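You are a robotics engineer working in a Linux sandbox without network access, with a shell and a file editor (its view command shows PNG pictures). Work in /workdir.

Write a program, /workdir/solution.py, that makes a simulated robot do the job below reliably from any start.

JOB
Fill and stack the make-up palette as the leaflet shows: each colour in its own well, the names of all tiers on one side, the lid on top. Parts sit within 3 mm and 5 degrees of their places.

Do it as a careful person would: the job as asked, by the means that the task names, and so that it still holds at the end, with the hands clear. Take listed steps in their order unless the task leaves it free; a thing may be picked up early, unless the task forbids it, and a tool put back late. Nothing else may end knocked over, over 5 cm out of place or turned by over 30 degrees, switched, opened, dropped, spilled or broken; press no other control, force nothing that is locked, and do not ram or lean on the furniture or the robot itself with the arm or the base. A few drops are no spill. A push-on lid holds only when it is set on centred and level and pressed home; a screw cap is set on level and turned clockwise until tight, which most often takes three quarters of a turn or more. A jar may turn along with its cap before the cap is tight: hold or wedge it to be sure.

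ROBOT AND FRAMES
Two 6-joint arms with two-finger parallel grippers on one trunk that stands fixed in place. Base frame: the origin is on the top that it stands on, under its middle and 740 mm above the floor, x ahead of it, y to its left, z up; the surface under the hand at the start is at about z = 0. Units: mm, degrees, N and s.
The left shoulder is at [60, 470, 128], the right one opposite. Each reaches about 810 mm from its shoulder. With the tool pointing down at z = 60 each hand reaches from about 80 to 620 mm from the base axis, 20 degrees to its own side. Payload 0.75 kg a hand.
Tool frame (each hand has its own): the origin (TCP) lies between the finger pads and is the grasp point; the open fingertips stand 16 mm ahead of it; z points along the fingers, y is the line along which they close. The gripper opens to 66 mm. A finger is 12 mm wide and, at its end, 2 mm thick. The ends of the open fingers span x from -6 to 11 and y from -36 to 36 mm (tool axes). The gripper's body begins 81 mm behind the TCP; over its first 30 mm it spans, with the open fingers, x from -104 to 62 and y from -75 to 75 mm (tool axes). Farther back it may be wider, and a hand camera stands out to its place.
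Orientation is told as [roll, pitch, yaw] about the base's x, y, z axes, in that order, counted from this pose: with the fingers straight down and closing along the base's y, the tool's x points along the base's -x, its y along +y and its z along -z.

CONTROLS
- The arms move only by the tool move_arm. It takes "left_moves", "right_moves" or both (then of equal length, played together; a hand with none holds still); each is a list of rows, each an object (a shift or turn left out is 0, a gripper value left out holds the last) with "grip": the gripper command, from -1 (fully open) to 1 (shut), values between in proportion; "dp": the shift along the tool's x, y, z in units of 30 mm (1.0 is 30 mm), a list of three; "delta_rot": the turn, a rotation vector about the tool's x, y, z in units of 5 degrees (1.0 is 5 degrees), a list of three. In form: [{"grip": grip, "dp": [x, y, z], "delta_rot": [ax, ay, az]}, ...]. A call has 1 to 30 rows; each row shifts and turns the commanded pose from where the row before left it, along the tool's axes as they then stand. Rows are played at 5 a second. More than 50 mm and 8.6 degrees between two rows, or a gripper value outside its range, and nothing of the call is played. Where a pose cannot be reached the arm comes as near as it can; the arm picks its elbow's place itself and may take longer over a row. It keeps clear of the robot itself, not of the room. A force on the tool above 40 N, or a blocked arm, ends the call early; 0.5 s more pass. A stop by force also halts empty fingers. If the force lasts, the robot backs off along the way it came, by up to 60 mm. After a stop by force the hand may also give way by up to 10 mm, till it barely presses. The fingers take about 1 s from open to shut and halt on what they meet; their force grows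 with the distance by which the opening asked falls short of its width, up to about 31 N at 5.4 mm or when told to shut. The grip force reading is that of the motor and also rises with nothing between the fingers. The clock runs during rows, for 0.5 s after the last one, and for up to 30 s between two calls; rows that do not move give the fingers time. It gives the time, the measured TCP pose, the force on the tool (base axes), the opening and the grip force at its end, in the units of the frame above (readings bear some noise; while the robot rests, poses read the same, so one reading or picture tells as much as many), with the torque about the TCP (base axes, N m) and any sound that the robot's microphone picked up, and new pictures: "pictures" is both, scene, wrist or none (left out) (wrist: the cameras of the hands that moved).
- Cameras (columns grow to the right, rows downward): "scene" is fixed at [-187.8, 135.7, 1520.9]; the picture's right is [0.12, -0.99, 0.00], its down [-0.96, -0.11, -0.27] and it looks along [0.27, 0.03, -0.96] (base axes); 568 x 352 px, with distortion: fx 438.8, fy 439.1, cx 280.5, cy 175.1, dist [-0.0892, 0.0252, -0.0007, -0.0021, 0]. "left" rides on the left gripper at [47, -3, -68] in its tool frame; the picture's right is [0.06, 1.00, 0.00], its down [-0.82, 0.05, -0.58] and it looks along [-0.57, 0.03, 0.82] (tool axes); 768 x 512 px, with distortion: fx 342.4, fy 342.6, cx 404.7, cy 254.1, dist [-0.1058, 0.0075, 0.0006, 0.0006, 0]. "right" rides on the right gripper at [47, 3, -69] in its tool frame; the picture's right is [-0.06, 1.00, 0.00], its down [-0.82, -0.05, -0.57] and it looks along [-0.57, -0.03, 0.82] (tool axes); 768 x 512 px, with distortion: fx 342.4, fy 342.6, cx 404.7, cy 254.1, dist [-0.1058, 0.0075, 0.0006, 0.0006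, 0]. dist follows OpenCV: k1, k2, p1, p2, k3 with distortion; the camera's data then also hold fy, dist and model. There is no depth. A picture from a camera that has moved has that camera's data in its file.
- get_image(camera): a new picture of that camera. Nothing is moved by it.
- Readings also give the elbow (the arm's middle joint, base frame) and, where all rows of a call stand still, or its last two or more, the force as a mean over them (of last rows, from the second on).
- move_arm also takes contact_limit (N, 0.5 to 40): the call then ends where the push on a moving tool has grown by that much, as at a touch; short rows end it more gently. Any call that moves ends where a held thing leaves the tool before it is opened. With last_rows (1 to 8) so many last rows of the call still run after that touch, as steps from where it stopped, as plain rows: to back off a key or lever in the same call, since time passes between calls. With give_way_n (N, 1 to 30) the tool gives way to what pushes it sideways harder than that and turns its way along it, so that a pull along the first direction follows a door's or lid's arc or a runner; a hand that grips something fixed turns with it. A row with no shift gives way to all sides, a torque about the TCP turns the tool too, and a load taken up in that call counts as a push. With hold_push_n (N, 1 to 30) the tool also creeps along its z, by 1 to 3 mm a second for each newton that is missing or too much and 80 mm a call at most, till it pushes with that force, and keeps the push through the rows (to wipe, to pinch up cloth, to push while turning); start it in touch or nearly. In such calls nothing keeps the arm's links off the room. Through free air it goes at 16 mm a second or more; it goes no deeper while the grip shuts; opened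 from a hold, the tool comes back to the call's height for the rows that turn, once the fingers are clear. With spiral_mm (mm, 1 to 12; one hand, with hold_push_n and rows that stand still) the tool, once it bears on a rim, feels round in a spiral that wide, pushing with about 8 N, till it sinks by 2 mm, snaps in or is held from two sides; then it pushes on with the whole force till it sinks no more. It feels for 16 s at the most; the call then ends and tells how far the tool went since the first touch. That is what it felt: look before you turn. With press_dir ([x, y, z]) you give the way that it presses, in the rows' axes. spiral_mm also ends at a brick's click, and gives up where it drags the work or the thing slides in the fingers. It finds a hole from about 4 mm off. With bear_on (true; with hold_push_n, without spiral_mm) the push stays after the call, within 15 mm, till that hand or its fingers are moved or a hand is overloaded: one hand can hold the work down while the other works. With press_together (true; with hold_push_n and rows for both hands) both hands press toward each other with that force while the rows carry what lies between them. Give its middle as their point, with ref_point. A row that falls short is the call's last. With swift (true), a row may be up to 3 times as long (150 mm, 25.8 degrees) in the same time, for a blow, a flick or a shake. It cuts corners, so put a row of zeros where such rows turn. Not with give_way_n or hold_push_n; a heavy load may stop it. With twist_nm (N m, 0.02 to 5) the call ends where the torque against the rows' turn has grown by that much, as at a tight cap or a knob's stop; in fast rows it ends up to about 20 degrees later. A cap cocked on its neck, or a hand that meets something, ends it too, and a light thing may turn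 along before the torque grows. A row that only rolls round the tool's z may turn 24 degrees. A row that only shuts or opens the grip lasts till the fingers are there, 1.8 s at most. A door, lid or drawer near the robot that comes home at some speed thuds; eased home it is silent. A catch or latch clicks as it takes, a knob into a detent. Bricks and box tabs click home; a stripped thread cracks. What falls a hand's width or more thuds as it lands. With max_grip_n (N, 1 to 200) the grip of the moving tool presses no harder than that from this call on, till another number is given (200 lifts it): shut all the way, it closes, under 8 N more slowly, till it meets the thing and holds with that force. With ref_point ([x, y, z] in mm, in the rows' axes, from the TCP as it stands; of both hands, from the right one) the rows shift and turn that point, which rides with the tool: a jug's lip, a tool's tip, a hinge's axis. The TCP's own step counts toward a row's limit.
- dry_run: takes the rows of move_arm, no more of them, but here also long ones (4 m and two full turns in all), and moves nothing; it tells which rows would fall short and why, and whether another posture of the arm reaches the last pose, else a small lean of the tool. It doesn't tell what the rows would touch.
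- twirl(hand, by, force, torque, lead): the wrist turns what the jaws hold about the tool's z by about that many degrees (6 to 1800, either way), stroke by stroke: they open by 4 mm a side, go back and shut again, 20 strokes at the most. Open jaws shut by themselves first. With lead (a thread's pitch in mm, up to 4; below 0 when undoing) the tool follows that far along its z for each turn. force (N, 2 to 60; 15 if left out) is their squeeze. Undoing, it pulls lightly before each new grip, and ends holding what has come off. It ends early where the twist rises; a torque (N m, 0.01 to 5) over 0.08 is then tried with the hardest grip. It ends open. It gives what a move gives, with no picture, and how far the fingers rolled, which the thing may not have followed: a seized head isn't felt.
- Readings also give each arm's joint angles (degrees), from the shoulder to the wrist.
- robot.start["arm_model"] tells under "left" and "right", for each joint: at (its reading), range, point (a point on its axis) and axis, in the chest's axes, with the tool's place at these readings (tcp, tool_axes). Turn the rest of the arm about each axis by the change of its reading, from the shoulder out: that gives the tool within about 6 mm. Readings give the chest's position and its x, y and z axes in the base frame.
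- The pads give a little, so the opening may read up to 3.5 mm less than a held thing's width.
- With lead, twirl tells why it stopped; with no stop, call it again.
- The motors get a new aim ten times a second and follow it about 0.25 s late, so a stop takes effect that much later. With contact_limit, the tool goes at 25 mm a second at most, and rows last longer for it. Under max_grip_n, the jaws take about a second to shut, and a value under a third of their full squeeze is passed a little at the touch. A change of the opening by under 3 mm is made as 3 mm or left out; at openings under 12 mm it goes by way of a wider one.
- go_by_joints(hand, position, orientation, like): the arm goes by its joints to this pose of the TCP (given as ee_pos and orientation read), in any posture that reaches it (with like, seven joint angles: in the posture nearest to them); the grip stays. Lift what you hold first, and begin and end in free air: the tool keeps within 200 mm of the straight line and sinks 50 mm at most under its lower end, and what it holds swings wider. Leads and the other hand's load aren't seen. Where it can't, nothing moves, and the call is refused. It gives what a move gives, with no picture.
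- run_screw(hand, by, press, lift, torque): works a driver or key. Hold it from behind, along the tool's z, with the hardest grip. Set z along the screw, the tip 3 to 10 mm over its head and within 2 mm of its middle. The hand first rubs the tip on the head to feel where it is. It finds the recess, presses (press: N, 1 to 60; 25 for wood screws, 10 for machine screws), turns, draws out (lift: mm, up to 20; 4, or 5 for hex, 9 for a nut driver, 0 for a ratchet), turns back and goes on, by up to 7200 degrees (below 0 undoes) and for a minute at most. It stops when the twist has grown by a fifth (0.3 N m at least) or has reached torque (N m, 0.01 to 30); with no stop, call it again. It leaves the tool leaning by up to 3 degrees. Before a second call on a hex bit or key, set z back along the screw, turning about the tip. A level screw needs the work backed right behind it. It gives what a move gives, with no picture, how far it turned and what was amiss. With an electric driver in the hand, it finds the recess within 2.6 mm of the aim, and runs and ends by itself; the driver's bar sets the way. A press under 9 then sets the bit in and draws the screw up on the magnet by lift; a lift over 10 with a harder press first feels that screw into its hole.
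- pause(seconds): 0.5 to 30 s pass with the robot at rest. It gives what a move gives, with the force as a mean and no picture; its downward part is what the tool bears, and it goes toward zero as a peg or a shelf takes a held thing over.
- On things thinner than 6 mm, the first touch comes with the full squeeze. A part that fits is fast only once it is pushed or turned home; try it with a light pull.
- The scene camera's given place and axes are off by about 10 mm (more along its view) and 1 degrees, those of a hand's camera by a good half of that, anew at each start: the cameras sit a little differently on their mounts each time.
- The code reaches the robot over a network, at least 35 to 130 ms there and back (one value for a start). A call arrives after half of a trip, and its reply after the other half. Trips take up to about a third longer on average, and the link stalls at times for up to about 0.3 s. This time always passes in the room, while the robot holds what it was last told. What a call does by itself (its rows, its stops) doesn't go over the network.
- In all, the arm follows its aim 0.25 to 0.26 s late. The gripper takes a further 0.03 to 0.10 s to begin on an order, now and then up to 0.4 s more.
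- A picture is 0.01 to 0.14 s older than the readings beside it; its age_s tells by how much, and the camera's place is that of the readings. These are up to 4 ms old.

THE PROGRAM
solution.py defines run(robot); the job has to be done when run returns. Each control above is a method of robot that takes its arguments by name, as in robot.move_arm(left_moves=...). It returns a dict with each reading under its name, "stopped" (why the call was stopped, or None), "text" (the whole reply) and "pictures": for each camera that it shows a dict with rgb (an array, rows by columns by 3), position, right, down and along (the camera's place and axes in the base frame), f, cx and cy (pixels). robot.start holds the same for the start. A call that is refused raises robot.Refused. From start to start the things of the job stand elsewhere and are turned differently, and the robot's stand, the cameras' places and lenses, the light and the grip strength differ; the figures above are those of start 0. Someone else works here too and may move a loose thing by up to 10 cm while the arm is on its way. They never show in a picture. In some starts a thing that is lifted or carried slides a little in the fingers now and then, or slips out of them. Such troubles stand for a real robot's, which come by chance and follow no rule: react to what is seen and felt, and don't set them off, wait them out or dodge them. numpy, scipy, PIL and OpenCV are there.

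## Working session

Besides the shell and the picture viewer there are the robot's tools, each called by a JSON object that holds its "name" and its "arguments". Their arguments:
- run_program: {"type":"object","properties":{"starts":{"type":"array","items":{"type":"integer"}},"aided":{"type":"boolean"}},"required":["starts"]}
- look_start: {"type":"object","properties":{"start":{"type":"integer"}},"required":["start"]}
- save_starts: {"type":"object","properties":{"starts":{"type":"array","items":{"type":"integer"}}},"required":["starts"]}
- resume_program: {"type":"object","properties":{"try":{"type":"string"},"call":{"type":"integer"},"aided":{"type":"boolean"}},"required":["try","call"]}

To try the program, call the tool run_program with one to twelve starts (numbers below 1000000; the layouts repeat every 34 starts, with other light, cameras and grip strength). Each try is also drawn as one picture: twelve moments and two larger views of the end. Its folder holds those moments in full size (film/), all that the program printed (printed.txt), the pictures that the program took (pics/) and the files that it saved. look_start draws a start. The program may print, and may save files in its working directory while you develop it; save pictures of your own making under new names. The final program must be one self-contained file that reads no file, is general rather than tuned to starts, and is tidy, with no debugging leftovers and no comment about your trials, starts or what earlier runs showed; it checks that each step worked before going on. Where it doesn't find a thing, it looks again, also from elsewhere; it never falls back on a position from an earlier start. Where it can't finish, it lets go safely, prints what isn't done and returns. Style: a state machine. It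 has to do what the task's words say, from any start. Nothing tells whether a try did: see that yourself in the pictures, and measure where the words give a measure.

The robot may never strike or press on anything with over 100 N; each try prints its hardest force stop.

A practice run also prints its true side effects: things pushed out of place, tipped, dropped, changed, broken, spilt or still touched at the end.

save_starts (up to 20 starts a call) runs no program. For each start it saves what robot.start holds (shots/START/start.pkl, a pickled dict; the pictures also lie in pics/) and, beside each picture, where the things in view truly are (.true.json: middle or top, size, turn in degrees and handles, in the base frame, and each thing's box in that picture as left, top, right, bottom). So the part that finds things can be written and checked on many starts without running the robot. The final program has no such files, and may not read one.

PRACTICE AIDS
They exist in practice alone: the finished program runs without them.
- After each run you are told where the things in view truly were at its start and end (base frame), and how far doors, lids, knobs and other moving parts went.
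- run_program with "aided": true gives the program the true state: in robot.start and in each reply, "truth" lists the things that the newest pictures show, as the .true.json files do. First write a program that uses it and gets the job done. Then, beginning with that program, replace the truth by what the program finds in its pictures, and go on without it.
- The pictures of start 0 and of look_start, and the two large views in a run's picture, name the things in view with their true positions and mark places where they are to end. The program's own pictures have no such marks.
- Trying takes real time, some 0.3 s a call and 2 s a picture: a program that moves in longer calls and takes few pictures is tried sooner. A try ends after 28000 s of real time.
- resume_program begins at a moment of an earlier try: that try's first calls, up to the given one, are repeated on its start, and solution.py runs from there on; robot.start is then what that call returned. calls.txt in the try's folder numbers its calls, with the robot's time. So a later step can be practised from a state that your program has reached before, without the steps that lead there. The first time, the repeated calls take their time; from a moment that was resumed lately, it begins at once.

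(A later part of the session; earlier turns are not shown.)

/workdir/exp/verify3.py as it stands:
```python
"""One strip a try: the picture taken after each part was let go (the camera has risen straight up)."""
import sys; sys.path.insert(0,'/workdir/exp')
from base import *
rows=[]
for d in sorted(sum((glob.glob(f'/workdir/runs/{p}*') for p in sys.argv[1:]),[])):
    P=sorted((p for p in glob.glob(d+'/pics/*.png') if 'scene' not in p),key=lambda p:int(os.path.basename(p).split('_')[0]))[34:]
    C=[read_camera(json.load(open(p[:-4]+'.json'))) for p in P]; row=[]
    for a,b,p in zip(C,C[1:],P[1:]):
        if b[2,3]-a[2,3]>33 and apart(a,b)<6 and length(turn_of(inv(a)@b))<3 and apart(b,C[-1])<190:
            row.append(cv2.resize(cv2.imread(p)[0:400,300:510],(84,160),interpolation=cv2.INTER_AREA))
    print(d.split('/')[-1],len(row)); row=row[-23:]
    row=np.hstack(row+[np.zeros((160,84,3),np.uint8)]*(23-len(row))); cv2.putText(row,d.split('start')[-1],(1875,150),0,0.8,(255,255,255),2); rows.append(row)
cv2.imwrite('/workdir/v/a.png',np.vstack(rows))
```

View /workdir/v/a.png

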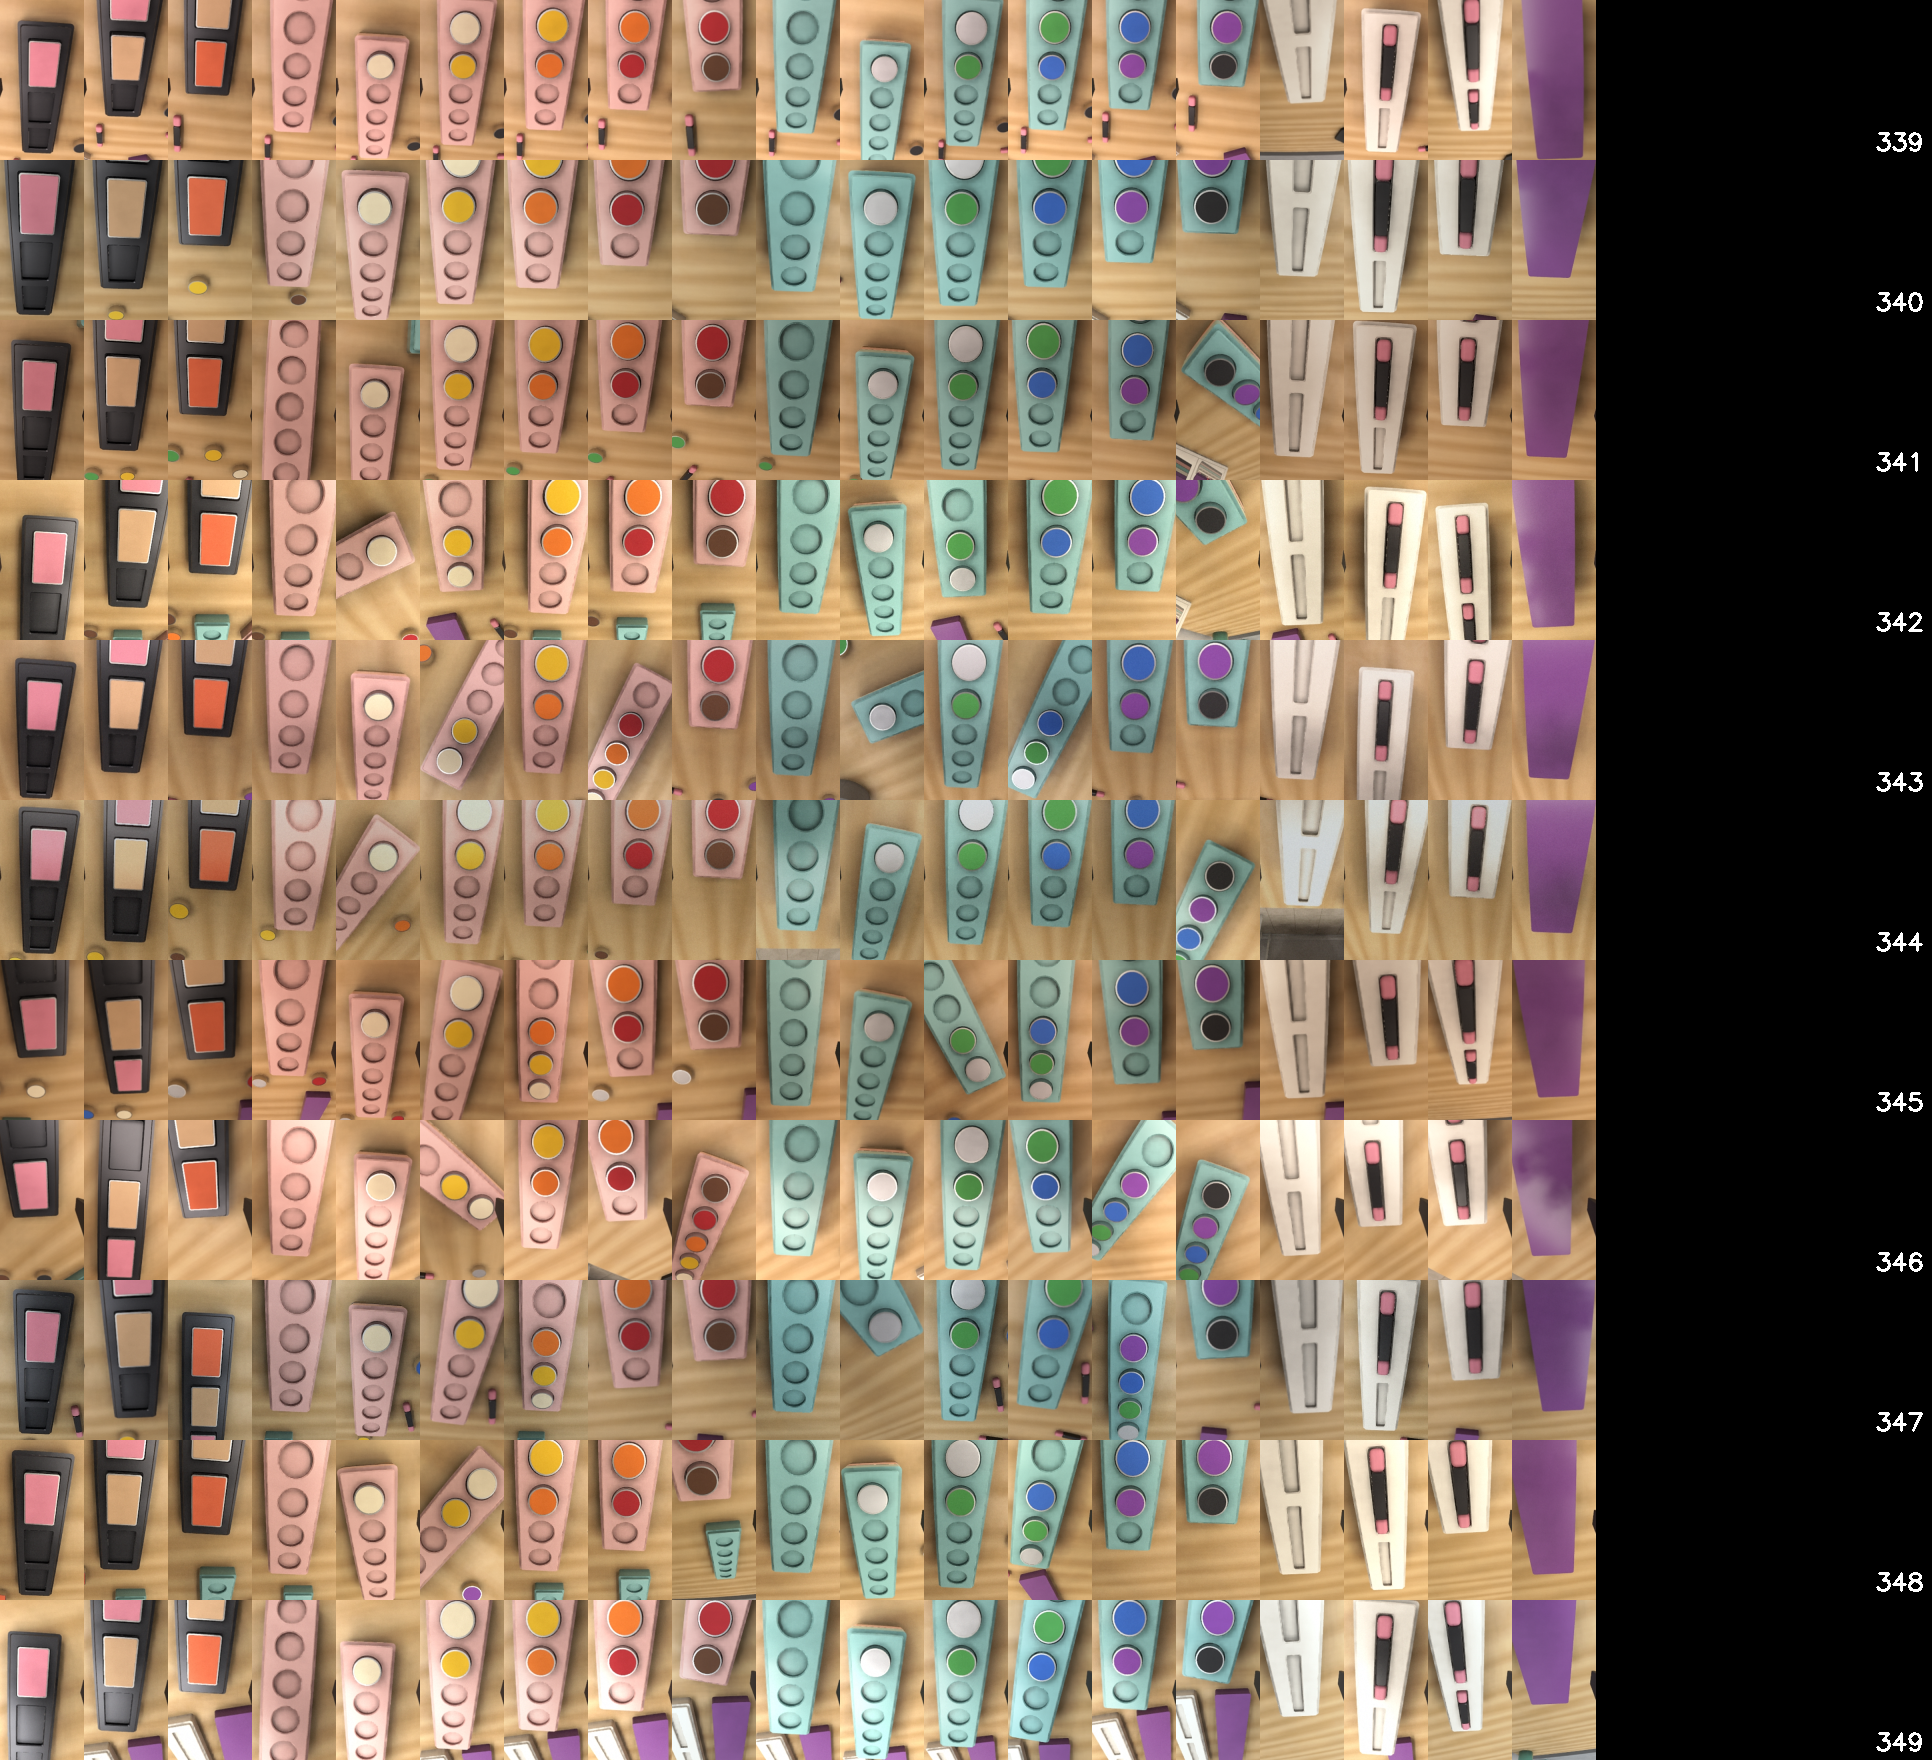

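{"name": "run_program", "arguments": {"starts": [350,351,352,353,354,355,356,357,358,359,360]}}

```text
start 350: the program ran to its end; ended at 852 s after 384 calls; force stops 0; side effects: none; picture: runs/051_start350/film.png
truly, at the start (base frame, mm): palette base middle [213.0, -37.0, 11.0], turned 6.0 degrees; pink blush pan middle [410.0, -347.0, 5.0], turned -86.0 degrees; beige blush pan middle [476.0, -129.0, 5.0], turned 19.0 degrees; orange blush pan middle [192.0, -134.0, 5.0], turned 43.0 degrees; pink palette tier middle [257.0, 228.0, 11.0], turned -100.0 degrees; cream eyeshadow pan middle [384.0, -450.0, 6.0], turned 148.0 degrees; yellow eyeshadow pan middle [226.0, -198.0, 6.0], turned 39.0 degrees; orange eyeshadow pan middle [565.0, 90.0, 6.0], turned 63.0 degrees; red eyeshadow pan middle [496.0, 16.0, 6.0], turned 157.0 degrees; brown eyeshadow pan middle [326.0, 67.0, 6.0], turned -13.0 degrees; teal palette tier middle [415.0, 178.0, 11.0], turned -108.0 degrees; silver eyeshadow pan middle [177.0, -285.0, 6.0], turned 21.0 degrees; green eyeshadow pan middle [353.0, -194.0, 6.0], turned 98.0 degrees; blue eyeshadow pan middle [493.0, -417.0, 6.0], turned -91.0 degrees; purple eyeshadow pan middle [380.0, -49.0, 6.0], turned -164.0 degrees; black eyeshadow pan middle [334.0, -122.0, 6.0], turned 121.0 degrees
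truly, at the end (base frame, mm): palette base middle [213.0, -37.0, 11.0], turned 6.0 degrees; pink palette tier middle [213.0, -37.0, 27.0], turned 6.0 degrees; teal palette tier middle [214.0, -36.0, 43.0], turned 6.0 degrees; silver eyeshadow pan middle [141.0, -44.0, 54.0], turned 22.0 degrees; purple eyeshadow pan middle [250.0, -32.0, 54.0], turned 97.0 degrees; white palette tier middle [214.0, -36.0, 59.0], turned 6.0 degrees; eyeshadow applicator middle [261.0, -30.0, 69.0], turned -174.0 degrees; palette lid middle [215.0, -35.0, 72.0], turned 6.0 degrees; pen pot middle [700.0, 430.0, 50.0], turned -99.0 degrees
The palette is filled and closed.

start 351: the program ran to its end; ended at 1029 s after 456 calls; force stops 0; side effects: none; picture: runs/051_start351/film.png
truly, at the start (base frame, mm): palette base middle [329.0, 53.0, 11.0], turned -94.0 degrees; pink blush pan middle [513.0, -31.0, 5.0], turned 80.0 degrees; beige blush pan middle [477.0, 164.0, 5.0], turned -175.0 degrees; orange blush pan middle [571.0, 365.0, 5.0], turned -169.0 degrees; pink palette tier middle [163.0, 284.0, 11.0], turned 83.0 degrees; cream eyeshadow pan middle [142.0, 33.0, 6.0], turned 122.0 degrees; yellow eyeshadow pan middle [416.0, -58.0, 6.0], turned -68.0 degrees; orange eyeshadow pan middle [398.0, 93.0, 6.0], turned 27.0 degrees; red eyeshadow pan middle [238.0, 151.0, 6.0], turned -111.0 degrees; brown eyeshadow pan middle [201.0, -85.0, 6.0], turned 58.0 degrees; teal palette tier middle [386.0, 301.0, 11.0], turned -85.0 degrees; silver eyeshadow pan middle [482.0, -131.0, 6.0], turned -108.0 degrees; green eyeshadow pan middle [501.0, 231.0, 6.0], turned -61.0 degrees; blue eyeshadow pan middle [597.0, -270.0, 6.0], turned 17.0 degrees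; purple eyeshadow pan middle [332.0, 453.0, 6.0], turned -91.0 degrees; black eyeshadow pan middle [410.0, 3.0, 6.0], turned -81.0 degrees
truly, at the end (base frame, mm): palette base middle [329.0, 53.0, 11.0], turned -94.0 degrees; pink palette tier middle [329.0, 53.0, 27.0], turned -94.0 degrees; teal palette tier middle [329.0, 54.0, 43.0], turned -94.0 degrees; white palette tier middle [330.0, 54.0, 59.0], turned -94.0 degrees; eyeshadow applicator middle [332.0, 102.0, 69.0], turned -94.0 degrees; palette lid middle [330.0, 55.0, 72.0], turned -93.0 degrees; face tissues box middle [700.0, -530.0, 60.0], turned -81.0 degrees
pink blush: the fingers are not at the right height
orange blush: the fingers are not at the right height
yellow pan: it does not go down
silver pan: it does not go down
purple pan: align ended early (stopped in row 23 (left hand): the held thing left the tool; the commanded pose is now the measured one)
purple pan: the purple pan is not where it was
The palette is filled and closed.

start 352: the program ran to its end; ended at 1199 s after 482 calls; force stops 0; side effects: none; picture: runs/051_start352/film.png
truly, at the start (base frame, mm): palette base middle [364.0, 56.0, 11.0], turned -90.0 degrees; pink blush pan middle [244.0, 235.0, 5.0], turned 56.0 degrees; beige blush pan middle [465.0, 283.0, 5.0], turned -161.0 degrees; orange blush pan middle [481.0, 40.0, 5.0], turned 175.0 degrees; pink palette tier middle [241.0, 433.0, 11.0], turned 98.0 degrees; cream eyeshadow pan middle [299.0, -119.0, 6.0], turned -127.0 degrees; orange eyeshadow pan middle [493.0, 133.0, 6.0], turned -162.0 degrees; red eyeshadow pan middle [380.0, -87.0, 6.0], turned 26.0 degrees; brown eyeshadow pan middle [595.0, 310.0, 6.0],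 turned -78.0 degrees; teal palette tier middle [377.0, 309.0, 11.0], turned -90.0 degrees; green eyeshadow pan middle [116.0, 120.0, 6.0], turned -92.0 degrees; blue eyeshadow pan middle [169.0, 142.0, 6.0], turned -109.0 degrees; purple eyeshadow pan middle [503.0, 410.0, 6.0], turned 110.0 degrees; black eyeshadow pan middle [288.0, -9.0, 6.0], turned -46.0 degrees; white palette tier middle [163.0, -52.0, 11.0], turned -99.0 degrees; eyeshadow applicator middle [498.0, -40.0, 5.0], turned -171.0 degrees
truly, at the end (base frame, mm): palette base middle [365.0, 56.0, 11.0], turned -90.0 degrees; pink palette tier middle [365.0, 56.0, 27.0], turned -90.0 degrees; teal palette tier middle [366.0, 56.0, 43.0], turned -90.0 degrees; white palette tier middle [366.0, 56.0, 59.0], turned -89.0 degrees; eyeshadow applicator middle [366.0, 10.0, 69.0], turned -89.0 degrees; eyeshadow applicator middle [365.0, 102.0, 69.0], turned 90.0 degrees; palette lid middle [366.0, 56.0, 72.0], turned -89.0 degrees; face tissues box middle [700.0, -530.0, 60.0], turned -81.0 degrees
cream pan: it does not go down
cream pan: it does not go down
cream pan: the cream pan is not where it was
cream pan: the fingers are not at the right height
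cream pan: it does not go down
yellow pan: the fingers are not at the right height
silver pan: it does not go down
silver pan: it does not go down
silver pan: it does not sit well in the fingers
The palette is filled and closed.

start 353: the program ran to its end; ended at 1233 s after 675 calls; force stops 0; side effects: none; picture: runs/051_start353/film.png
truly, at the start (base frame, mm): palette base middle [149.0, 226.0, 11.0], turned -66.0 degrees; pink blush pan middle [440.0, 247.0, 5.0], turned 1.0 degrees; beige blush pan middle [359.0, 100.0, 5.0], turned -142.0 degrees; orange blush pan middle [534.0, 434.0, 5.0], turned 29.0 degrees; pink palette tier middle [271.0, 370.0, 11.0], turned -93.0 degrees; cream eyeshadow pan middle [186.0, 364.0, 6.0], turned -43.0 degrees; yellow eyeshadow pan middle [124.0, -70.0, 6.0], turned -14.0 degrees; orange eyeshadow pan middle [391.0, 459.0, 6.0], turned 70.0 degrees; red eyeshadow pan middle [392.0, 10.0, 6.0], turned 143.0 degrees; brown eyeshadow pan middle [248.0, 228.0, 6.0], turned -100.0 degrees; teal palette tier middle [450.0, 542.0, 11.0], turned 3.0 degrees; silver eyeshadow pan middle [425.0, -54.0, 6.0], turned 129.0 degrees; green eyeshadow pan middle [298.0, 161.0, 6.0], turned 84.0 degrees; blue eyeshadow pan middle [352.0, 295.0, 6.0], turned 87.0 degrees; purple eyeshadow pan middle [383.0, 379.0, 6.0], turned -155.0 degrees; black eyeshadow pan middle [278.0, 91.0, 6.0], turned 155.0 degrees
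truly, at the end (base frame, mm): palette base middle [149.0, 226.0, 11.0], turned -66.0 degrees; pink palette tier middle [149.0, 227.0, 27.0], turned -66.0 degrees; teal palette tier middle [150.0, 227.0, 43.0], turned -66.0 degrees; white palette tier middle [150.0, 227.0, 59.0], turned -66.0 degrees; palette lid middle [150.0, 228.0, 72.0], turned 114.0 degrees; face tissues box middle [700.0, -430.0, 60.0], turned -81.0 degrees
pink blush: it does not go down
beige blush: it does not go down
pink tier: align ended early (stopped in row 7 (left hand): the held thing left the tool; the commanded pose is now the measured one)
pink tier: the pink tier is not where it was
silver pan: the fingers are not at the right height
first applicator: it cannot be gripped where it is thought to be
second applicator: the second applicator is not where it was
lid: lift ended early (stopped in row 5 (right hand): the held thing left the tool; the commanded pose is now the measured one)
lid: the lid is not where it was
The palette is filled and closed.

start 354: the program ran to its end; ended at 1087 s after 493 calls; force stops 0; side effects: none; picture: runs/051_start354/film.png
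truly, at the start (base frame, mm): palette base middle [332.0, -59.0, 11.0], turned -89.0 degrees; pink blush pan middle [455.0, -38.0, 5.0], turned 27.0 degrees; beige blush pan middle [456.0, 299.0, 5.0], turned -79.0 degrees; orange blush pan middle [467.0, 25.0, 5.0], turned -179.0 degrees; pink palette tier middle [110.0, 265.0, 11.0], turned -129.0 degrees; cream eyeshadow pan middle [157.0, -102.0, 6.0], turned -159.0 degrees; yellow eyeshadow pan middle [217.0, -60.0, 6.0], turned 54.0 degrees; orange eyeshadow pan middle [381.0, 202.0, 6.0], turned 15.0 degrees; red eyeshadow pan middle [435.0, -128.0, 6.0], turned 31.0 degrees; brown eyeshadow pan middle [310.0, 81.0, 6.0], turned 11.0 degrees; teal palette tier middle [279.0, 219.0, 11.0], turned -104.0 degrees; silver eyeshadow pan middle [458.0, -456.0, 6.0], turned -41.0 degrees; green eyeshadow pan middle [198.0, 31.0, 6.0], turned -92.0 degrees; blue eyeshadow pan middle [372.0, 78.0, 6.0], turned -51.0 degrees; purple eyeshadow pan middle [469.0, 123.0, 6.0], turned 171.0 degrees; black eyeshadow pan middle [477.0, -290.0, 6.0], turned -39.0 degrees
truly, at the end (base frame, mm): palette base middle [331.0, -59.0, 11.0], turned -89.0 degrees; pink palette tier middle [331.0, -59.0, 27.0], turned -89.0 degrees; teal palette tier middle [331.0, -59.0, 43.0], turned -89.0 degrees; green eyeshadow pan middle [330.0, -23.0, 54.0], turned 11.0 degrees; blue eyeshadow pan middle [331.0, -59.0, 54.0], turned -2.0 degrees; purple eyeshadow pan middle [331.0, -96.0, 54.0], turned 110.0 degrees; black eyeshadow pan middle [331.0, -132.0, 54.0], turned 169.0 degrees; white palette tier middle [330.0, -59.0, 59.0], turned -89.0 degrees; eyeshadow applicator middle [329.0, -12.0, 69.0], turned -89.0 degrees; palette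 lid middle [330.0, -58.0, 72.0], turned 91.0 degrees; pen pot middle [700.0, 530.0, 50.0], turned -99.0 degrees; face tissues box middle [700.0, -630.0, 60.0], turned -81.0 degrees
second applicator: the fingers are not at the right height
brown pan: the fingers are not at the right height
brown pan: the fingers are not at the right height
green pan: it does not go down
black pan: it does not go down
The palette is filled and closed.

start 355: the program ran to its end; ended at 997 s after 398 calls; force stops 0; side effects: none; picture: runs/051_start355/film.png
truly, at the start (base frame, mm): palette base middle [319.0, 85.0, 11.0], turned -86.0 degrees; pink blush pan middle [143.0, -56.0, 5.0], turned 107.0 degrees; beige blush pan middle [409.0, 145.0, 5.0], turned -80.0 degrees; orange blush pan middle [495.0, 159.0, 5.0], turned 8.0 degrees; pink palette tier middle [177.0, 230.0, 11.0], turned 179.0 degrees; cream eyeshadow pan middle [171.0, 151.0, 6.0], turned 103.0 degrees; yellow eyeshadow pan middle [492.0, -39.0, 6.0], turned 145.0 degrees; orange eyeshadow pan middle [441.0, 390.0, 6.0], turned -164.0 degrees; red eyeshadow pan middle [574.0, -236.0, 6.0], turned -62.0 degrees; brown eyeshadow pan middle [528.0, -127.0, 6.0], turned -83.0 degrees; teal palette tier middle [342.0, 348.0, 11.0], turned -77.0 degrees; silver eyeshadow pan middle [248.0, 77.0, 6.0], turned 71.0 degrees; green eyeshadow pan middle [179.0, 316.0, 6.0], turned 22.0 degrees; blue eyeshadow pan middle [544.0, 340.0, 6.0], turned -45.0 degrees; purple eyeshadow pan middle [442.0, 274.0, 6.0], turned 88.0 degrees; black eyeshadow pan middle [459.0, -164.0, 6.0], turned -90.0 degrees
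truly, at the end (base frame, mm): palette base middle [320.0, 85.0, 11.0], turned -86.0 degrees; pink palette tier middle [320.0, 85.0, 27.0], turned -86.0 degrees; teal palette tier middle [321.0, 85.0, 43.0], turned -86.0 degrees; white palette tier middle [321.0, 86.0, 59.0], turned -86.0 degrees; eyeshadow applicator middle [318.0, 133.0, 69.0], turned 93.0 degrees; eyeshadow applicator middle [325.0, 39.0, 69.0], turned 94.0 degrees; palette lid middle [322.0, 86.0, 72.0], turned 94.0 degrees; face tissues box middle [700.0, -530.0, 60.0], turned -81.0 degrees
pink blush: it does not go down
first applicator: the fingers are not at the right height
The palette is filled and closed.

start 356: the program ran to its end; ended at 936 s after 376 calls; force stops 0; side effects: none; picture: runs/051_start356/film.png
truly, at the start (base frame, mm): palette base middle [313.0, 84.0, 11.0], turned -95.0 degrees; pink blush pan middle [471.0, 82.0, 5.0], turned -167.0 degrees; beige blush pan middle [470.0, -166.0, 5.0], turned 52.0 degrees; orange blush pan middle [192.0, 231.0, 5.0], turned 35.0 degrees; pink palette tier middle [278.0, 311.0, 11.0], turned -91.0 degrees; cream eyeshadow pan middle [431.0, 154.0, 6.0], turned -61.0 degrees; yellow eyeshadow pan middle [289.0, -92.0, 6.0], turned -13.0 degrees; orange eyeshadow pan middle [335.0, 447.0, 6.0], turned 144.0 degrees; red eyeshadow pan middle [407.0, -28.0, 6.0], turned 6.0 degrees; brown eyeshadow pan middle [141.0, -91.0, 6.0], turned 63.0 degrees; teal palette tier middle [355.0, 310.0, 11.0], turned -90.0 degrees; silver eyeshadow pan middle [508.0, -258.0, 6.0], turned 41.0 degrees; green eyeshadow pan middle [369.0, -88.0, 6.0], turned 134.0 degrees; blue eyeshadow pan middle [392.0, 58.0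, 6.0], turned 122.0 degrees; purple eyeshadow pan middle [429.0, 263.0, 6.0], turned -115.0 degrees; black eyeshadow pan middle [176.0, -260.0, 6.0], turned -114.0 degrees
truly, at the end (base frame, mm): palette base middle [313.0, 84.0, 11.0], turned -94.0 degrees; pink palette tier middle [313.0, 84.0, 27.0], turned -94.0 degrees; teal palette tier middle [313.0, 84.0, 43.0], turned -94.0 degrees; white palette tier middle [314.0, 83.0, 59.0], turned -94.0 degrees; eyeshadow applicator middle [317.0, 131.0, 69.0], turned 86.0 degrees; palette lid middle [314.0, 83.0, 72.0], turned -94.0 degrees; face tissues box middle [700.0, -530.0, 60.0], turned -81.0 degrees
pink blush: it does not go down
yellow pan: it does not go down
The palette is filled and closed.

start 357: the program ran to its end; ended at 1119 s after 491 calls; force stops 0; side effects: none; picture: runs/051_start357/film.png
truly, at the start (base frame, mm): palette base middle [276.0, 88.0, 11.0], turned -172.0 degrees; pink blush pan middle [513.0, 385.0, 5.0], turned 81.0 degrees; beige blush pan middle [450.0, 209.0, 5.0], turned -134.0 degrees; orange blush pan middle [508.0, 285.0, 5.0], turned 110.0 degrees; pink palette tier middle [264.0, 394.0, 11.0], turned -101.0 degrees; cream eyeshadow pan middle [85.0, 349.0, 6.0], turned -61.0 degrees; yellow eyeshadow pan middle [82.0, 12.0, 6.0], turned 74.0 degrees; orange eyeshadow pan middle [512.0, 174.0, 6.0], turned -39.0 degrees; red eyeshadow pan middle [564.0, -192.0, 6.0], turned -57.0 degrees; brown eyeshadow pan middle [285.0, 215.0, 6.0], turned 14.0 degrees; teal palette tier middle [401.0, 439.0, 11.0], turned -83.0 degrees; silver eyeshadow pan middle [454.0, 58.0, 6.0], turned -26.0 degrees; green eyeshadow pan middle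 [372.0, 300.0, 6.0], turned -150.0 degrees; blue eyeshadow pan middle [180.0, 267.0, 6.0], turned 63.0 degrees; purple eyeshadow pan middle [357.0, 225.0, 6.0], turned 68.0 degrees; black eyeshadow pan middle [223.0, 188.0, 6.0], turned 58.0 degrees
truly, at the end (base frame, mm): palette base middle [276.0, 90.0, 11.0], turned -172.0 degrees; pink palette tier middle [276.0, 89.0, 27.0], turned -172.0 degrees; teal palette tier middle [277.0, 89.0, 43.0], turned -172.0 degrees; white palette tier middle [276.0, 88.0, 59.0], turned -172.0 degrees; palette lid middle [276.0, 88.0, 72.0], turned 8.0 degrees; face tissues box middle [700.0, -430.0, 60.0], turned -81.0 degrees
red pan: it does not go down
blue pan: it does not go down
first applicator: the fingers are not at the right height
second applicator: the fingers are not at the right height
second applicator: the fingers are not at the right height
The palette is filled and closed.

start 358: the program ran to its end; ended at 1046 s after 444 calls; force stops 0; side effects: none; picture: runs/051_start358/film.png
truly, at the start (base frame, mm): palette base middle [310.0, 169.0, 11.0], turned -89.0 degrees; pink blush pan middle [499.0, 210.0, 5.0], turned 12.0 degrees; beige blush pan middle [603.0, 426.0, 5.0], turned -56.0 degrees; orange blush pan middle [274.0, 353.0, 5.0], turned 154.0 degrees; pink palette tier middle [457.0, 447.0, 11.0], turned -96.0 degrees; cream eyeshadow pan middle [230.0, 166.0, 6.0], turned -5.0 degrees; yellow eyeshadow pan middle [232.0, 105.0, 6.0], turned 47.0 degrees; orange eyeshadow pan middle [208.0, 235.0, 6.0], turned -172.0 degrees; red eyeshadow pan middle [450.0, 149.0, 6.0], turned 23.0 degrees; brown eyeshadow pan middle [174.0, 323.0, 6.0], turned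 100.0 degrees; teal palette tier middle [356.0, 441.0, 11.0], turned -86.0 degrees; silver eyeshadow pan middle [141.0, 3.0, 6.0], turned 90.0 degrees; green eyeshadow pan middle [398.0, 197.0, 6.0], turned 139.0 degrees; blue eyeshadow pan middle [453.0, -144.0, 6.0], turned -51.0 degrees; purple eyeshadow pan middle [586.0, 500.0, 6.0], turned 136.0 degrees; black eyeshadow pan middle [291.0, -4.0, 6.0], turned -92.0 degrees
truly, at the end (base frame, mm): palette base middle [310.0, 169.0, 11.0], turned -89.0 degrees; pink palette tier middle [310.0, 169.0, 27.0], turned -89.0 degrees; teal palette tier middle [309.0, 168.0, 43.0], turned -89.0 degrees; white palette tier middle [309.0, 168.0, 59.0], turned -89.0 degrees; palette lid middle [309.0, 168.0, 72.0], turned -89.0 degrees; face tissues box middle [700.0, -430.0, 60.0], turned -81.0 degrees
pink tier: lift ended early (stopped in row 6 (left hand): the held thing left the tool; the commanded pose is now the measured one)
pink tier: the pink tier is not where it was
yellow pan: the yellow pan is not where it was
purple pan: it does not go down
first applicator: it does not go down
first applicator: it does not go down
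lid: it does not go down
lid: it does not go down
The palette is filled and closed.

start 359: the program ran to its end; ended at 1007 s after 412 calls; force stops 0; side effects: none; picture: runs/051_start359/film.png
truly, at the start (base frame, mm): palette base middle [292.0, -67.0, 11.0], turned -96.0 degrees; pink blush pan middle [442.0, 62.0, 5.0], turned 91.0 degrees; beige blush pan middle [430.0, 135.0, 5.0], turned 24.0 degrees; orange blush pan middle [310.0, 164.0, 5.0], turned 24.0 degrees; pink palette tier middle [167.0, 107.0, 11.0], turned 69.0 degrees; cream eyeshadow pan middle [392.0, 282.0, 6.0], turned -75.0 degrees; yellow eyeshadow pan middle [206.0, -54.0, 6.0], turned -86.0 degrees; orange eyeshadow pan middle [494.0, 1.0, 6.0], turned -98.0 degrees; red eyeshadow pan middle [402.0, -140.0, 6.0], turned 81.0 degrees; brown eyeshadow pan middle [543.0, 244.0, 6.0], turned -162.0 degrees; teal palette tier middle [221.0, 329.0, 11.0], turned -15.0 degrees; silver eyeshadow pan middle [468.0, -66.0, 6.0], turned -24.0 degrees; green eyeshadow pan middle [155.0, -119.0, 6.0], turned 127.0 degrees; blue eyeshadow pan middle [384.0, -214.0, 6.0], turned -66.0 degrees; purple eyeshadow pan middle [404.0, -38.0, 6.0], turned -55.0 degrees; black eyeshadow pan middle [392.0, -403.0, 6.0], turned 163.0 degrees
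truly, at the end (base frame, mm): palette base middle [292.0, -67.0, 11.0], turned -96.0 degrees; pink palette tier middle [292.0, -67.0, 27.0], turned -96.0 degrees; teal palette tier middle [292.0, -67.0, 43.0], turned -96.0 degrees; silver eyeshadow pan middle [300.0, 5.0, 54.0], turned 63.0 degrees; green eyeshadow pan middle [296.0, -31.0, 54.0], turned -56.0 degrees; blue eyeshadow pan middle [292.0, -67.0, 54.0], turned 58.0 degrees; purple eyeshadow pan middle [288.0, -104.0, 54.0], turned 49.0 degrees; black eyeshadow pan middle [284.0, -140.0, 54.0], turned 17.0 degrees; white palette tier middle [293.0, -68.0, 59.0], turned -96.0 degrees; eyeshadow applicator middle [298.0, -22.0, 69.0], turned -96.0 degrees; palette lid middle [293.0, -68.0, 72.0], turned -96.0 degrees; pen pot middle [700.0, 530.0, 50.0], turned -99.0 degrees; face tissues box middle [700.0, -630.0, 60.0], turned -81.0 degrees
cream pan: the cream pan is not where it was
blue pan: it does not go down
purple pan: it does not go down
The palette is filled and closed.

start 360: the program ran to its end; ended at 1001 s after 469 calls; force stops 0; side effects: none; picture: runs/051_start360/film.png
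truly, at the start (base frame, mm): palette base middle [275.0, 0.0, 11.0], turned -90.0 degrees; pink blush pan middle [436.0, -32.0, 5.0], turned 140.0 degrees; beige blush pan middle [357.0, 82.0, 5.0], turned -159.0 degrees; orange blush pan middle [397.0, 414.0, 5.0], turned -145.0 degrees; pink palette tier middle [113.0, 128.0, 11.0], turned -172.0 degrees; cream eyeshadow pan middle [312.0, 233.0, 6.0], turned 89.0 degrees; yellow eyeshadow pan middle [452.0, -107.0, 6.0], turned 176.0 degrees; orange eyeshadow pan middle [369.0, 347.0, 6.0], turned 16.0 degrees; red eyeshadow pan middle [149.0, 7.0, 6.0], turned 176.0 degrees; brown eyeshadow pan middle [163.0, 52.0, 6.0], turned 178.0 degrees; teal palette tier middle [214.0, 301.0, 11.0], turned 88.0 degrees; silver eyeshadow pan middle [376.0, -188.0, 6.0], turned -93.0 degrees; green eyeshadow pan middle [168.0, -53.0, 6.0], turned -108.0 degrees; blue eyeshadow pan middle [394.0, -132.0, 6.0], turned -55.0 degrees; purple eyeshadow pan middle [31.0, 225.0, 6.0], turned -76.0 degrees; black eyeshadow pan middle [91.0, -40.0, 6.0], turned 43.0 degrees
truly, at the end (base frame, mm): palette base middle [275.0, 0.0, 11.0], turned -90.0 degrees; pink palette tier middle [276.0, 1.0, 27.0], turned -90.0 degrees; teal palette tier middle [276.0, 1.0, 43.0], turned -90.0 degrees; silver eyeshadow pan middle [276.0, 74.0, 54.0], turned 40.0 degrees; green eyeshadow pan middle [277.0, 38.0, 54.0], turned 148.0 degrees; blue eyeshadow pan middle [276.0, 1.0, 54.0], turned 77.0 degrees; purple eyeshadow pan middle [277.0, -35.0, 54.0], turned -30.0 degrees; black eyeshadow pan middle [277.0, -72.0, 54.0], turned -21.0 degrees; white palette tier middle [277.0, 1.0, 59.0], turned -90.0 degrees; palette lid middle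 [277.0, 1.0, 72.0], turned -90.0 degrees; face tissues box middle [650.0, -580.0, 60.0], turned -81.0 degrees; pen pot middle [650.0, 580.0, 50.0], turned -99.0 degrees
pink blush: the fingers are not at the right height
pink blush: the fingers are not at the right height
red pan: it does not go down
brown pan: it does not go down
blue pan: it does not go down
The palette is filled and closed.
```

```bash
cd /workdir; ls runs | tail -1; rm -f v/a.png; timeout 500 python3 exp/verify3.py 051 | paste -s; cat runs/048_*/printed.txt runs/050_*/printed.txt runs/051_*/printed.txt | sed 's/^[a-z ]*: //; s/the [a-z ]* is not where/X is not where/; s/(stopped in row [0-9]* ([a-z ]*)//' | cut -c1-70 | sort | uniq -c
```

```text
051_start360
051_start350 19	051_start351 19	051_start352 19	051_start353 19	051_start354 19	051_start355 19	051_start356 19	051_start357 19	051_start358 19	051_start359 19	051_start360 19
     34 The palette is filled and closed.
     16 X is not where it was
      2 align ended early : the held thing left the tool; the commanded pose i
      1 it cannot be gripped where it is thought to be
     67 it does not go down
      2 it does not sit well in the fingers
      2 lift ended early : the held thing left the tool; the commanded pose is
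      1 lower ended early : the held thing left the tool; the commanded pose i
     27 the fingers are not at the right height
```

View /workdir/v/a.png

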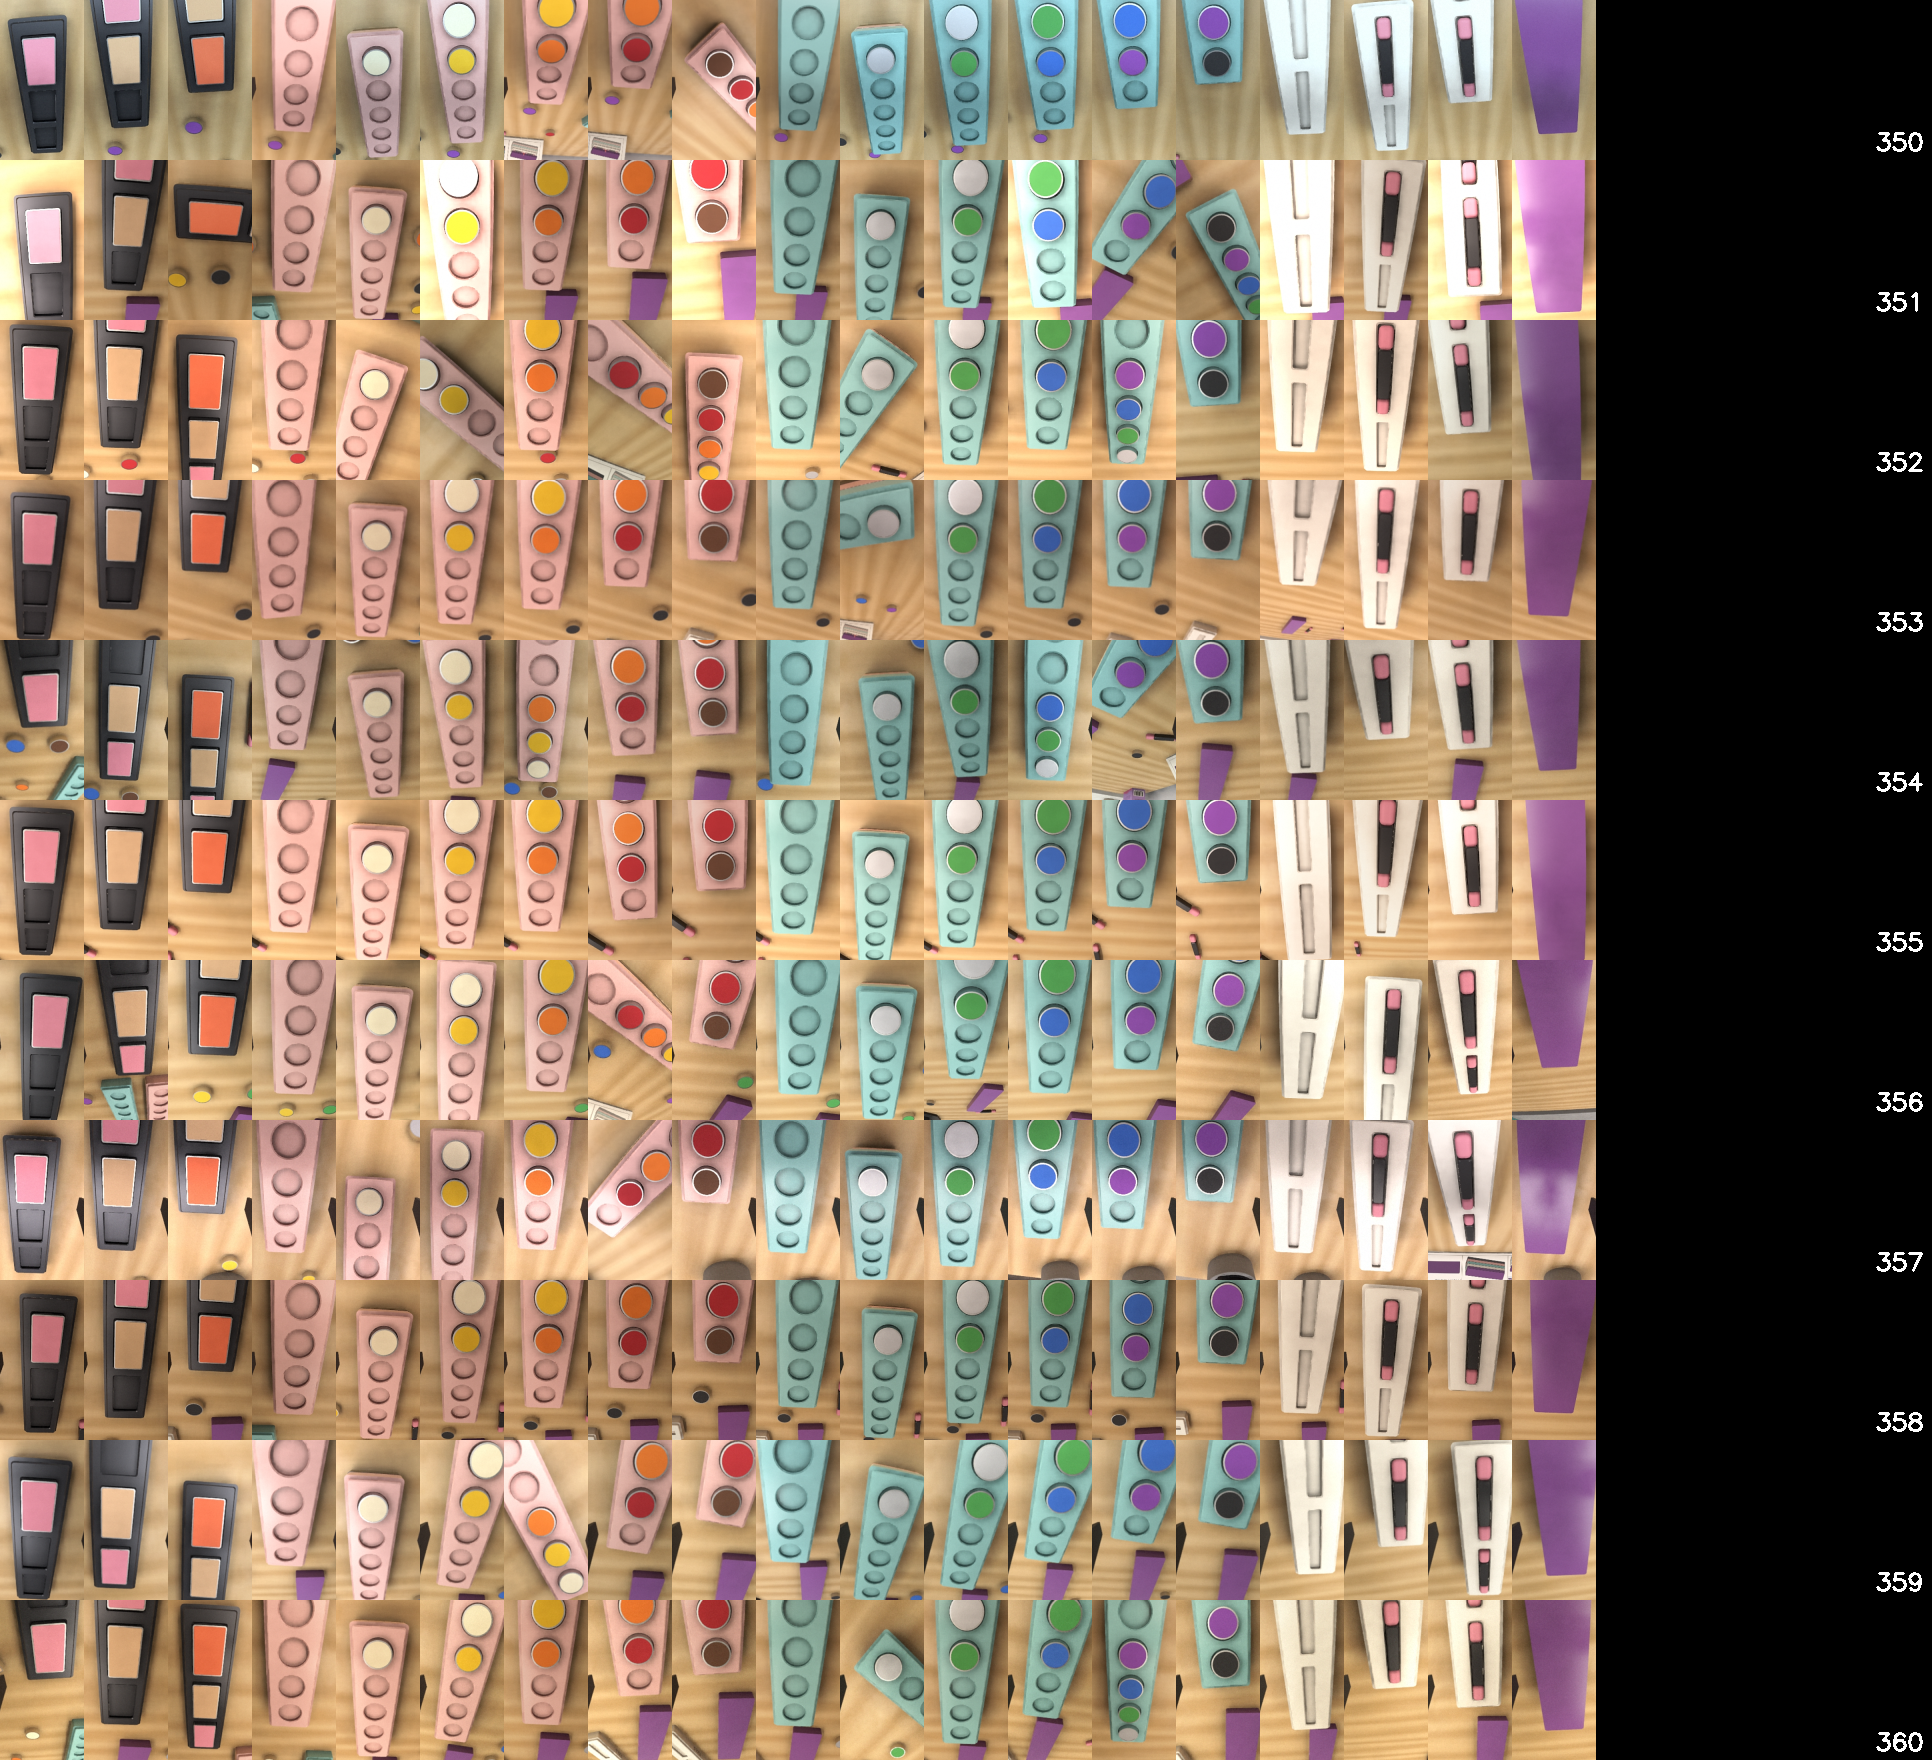

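```bash
cd /workdir && for r in 048_start327 050_start339 051_start360; do cmp solution.py runs/$r/solution.py && echo same as $r; done; wc -l solution.py; grep -n "^import\|^from" solution.py | paste -s | cut -c1-400; grep -nE "\bopen\(|pickle|truth|imwrite|imread|^ *log\(|sleep|TODO|trial|earlier run|start [0-9]" solution.py; grep -n "print(" solution.py; grep -l "left the tool" runs/04[8]_*/printed.txt runs/05[01]_*/printed.txt
```

```text
same as 048_start327
same as 050_start339
same as 051_start360
1812 solution.py
6:import itertools	7:import re	8:from collections import Counter	9:from contextlib import suppress	10:from copy import copy	11:from dataclasses import dataclass	12:from functools import lru_cache	14:import cv2	15:import numpy as np	16:from scipy.spatial.transform import Rotation
1427:        print("Not in place: " + ", ".join(undone) if undone else "The palette is filled and closed.")
1433:        print(f"{self.name}: {what}")
runs/048_start328/printed.txt
runs/051_start351/printed.txt
runs/051_start353/printed.txt
runs/051_start358/printed.txt
```

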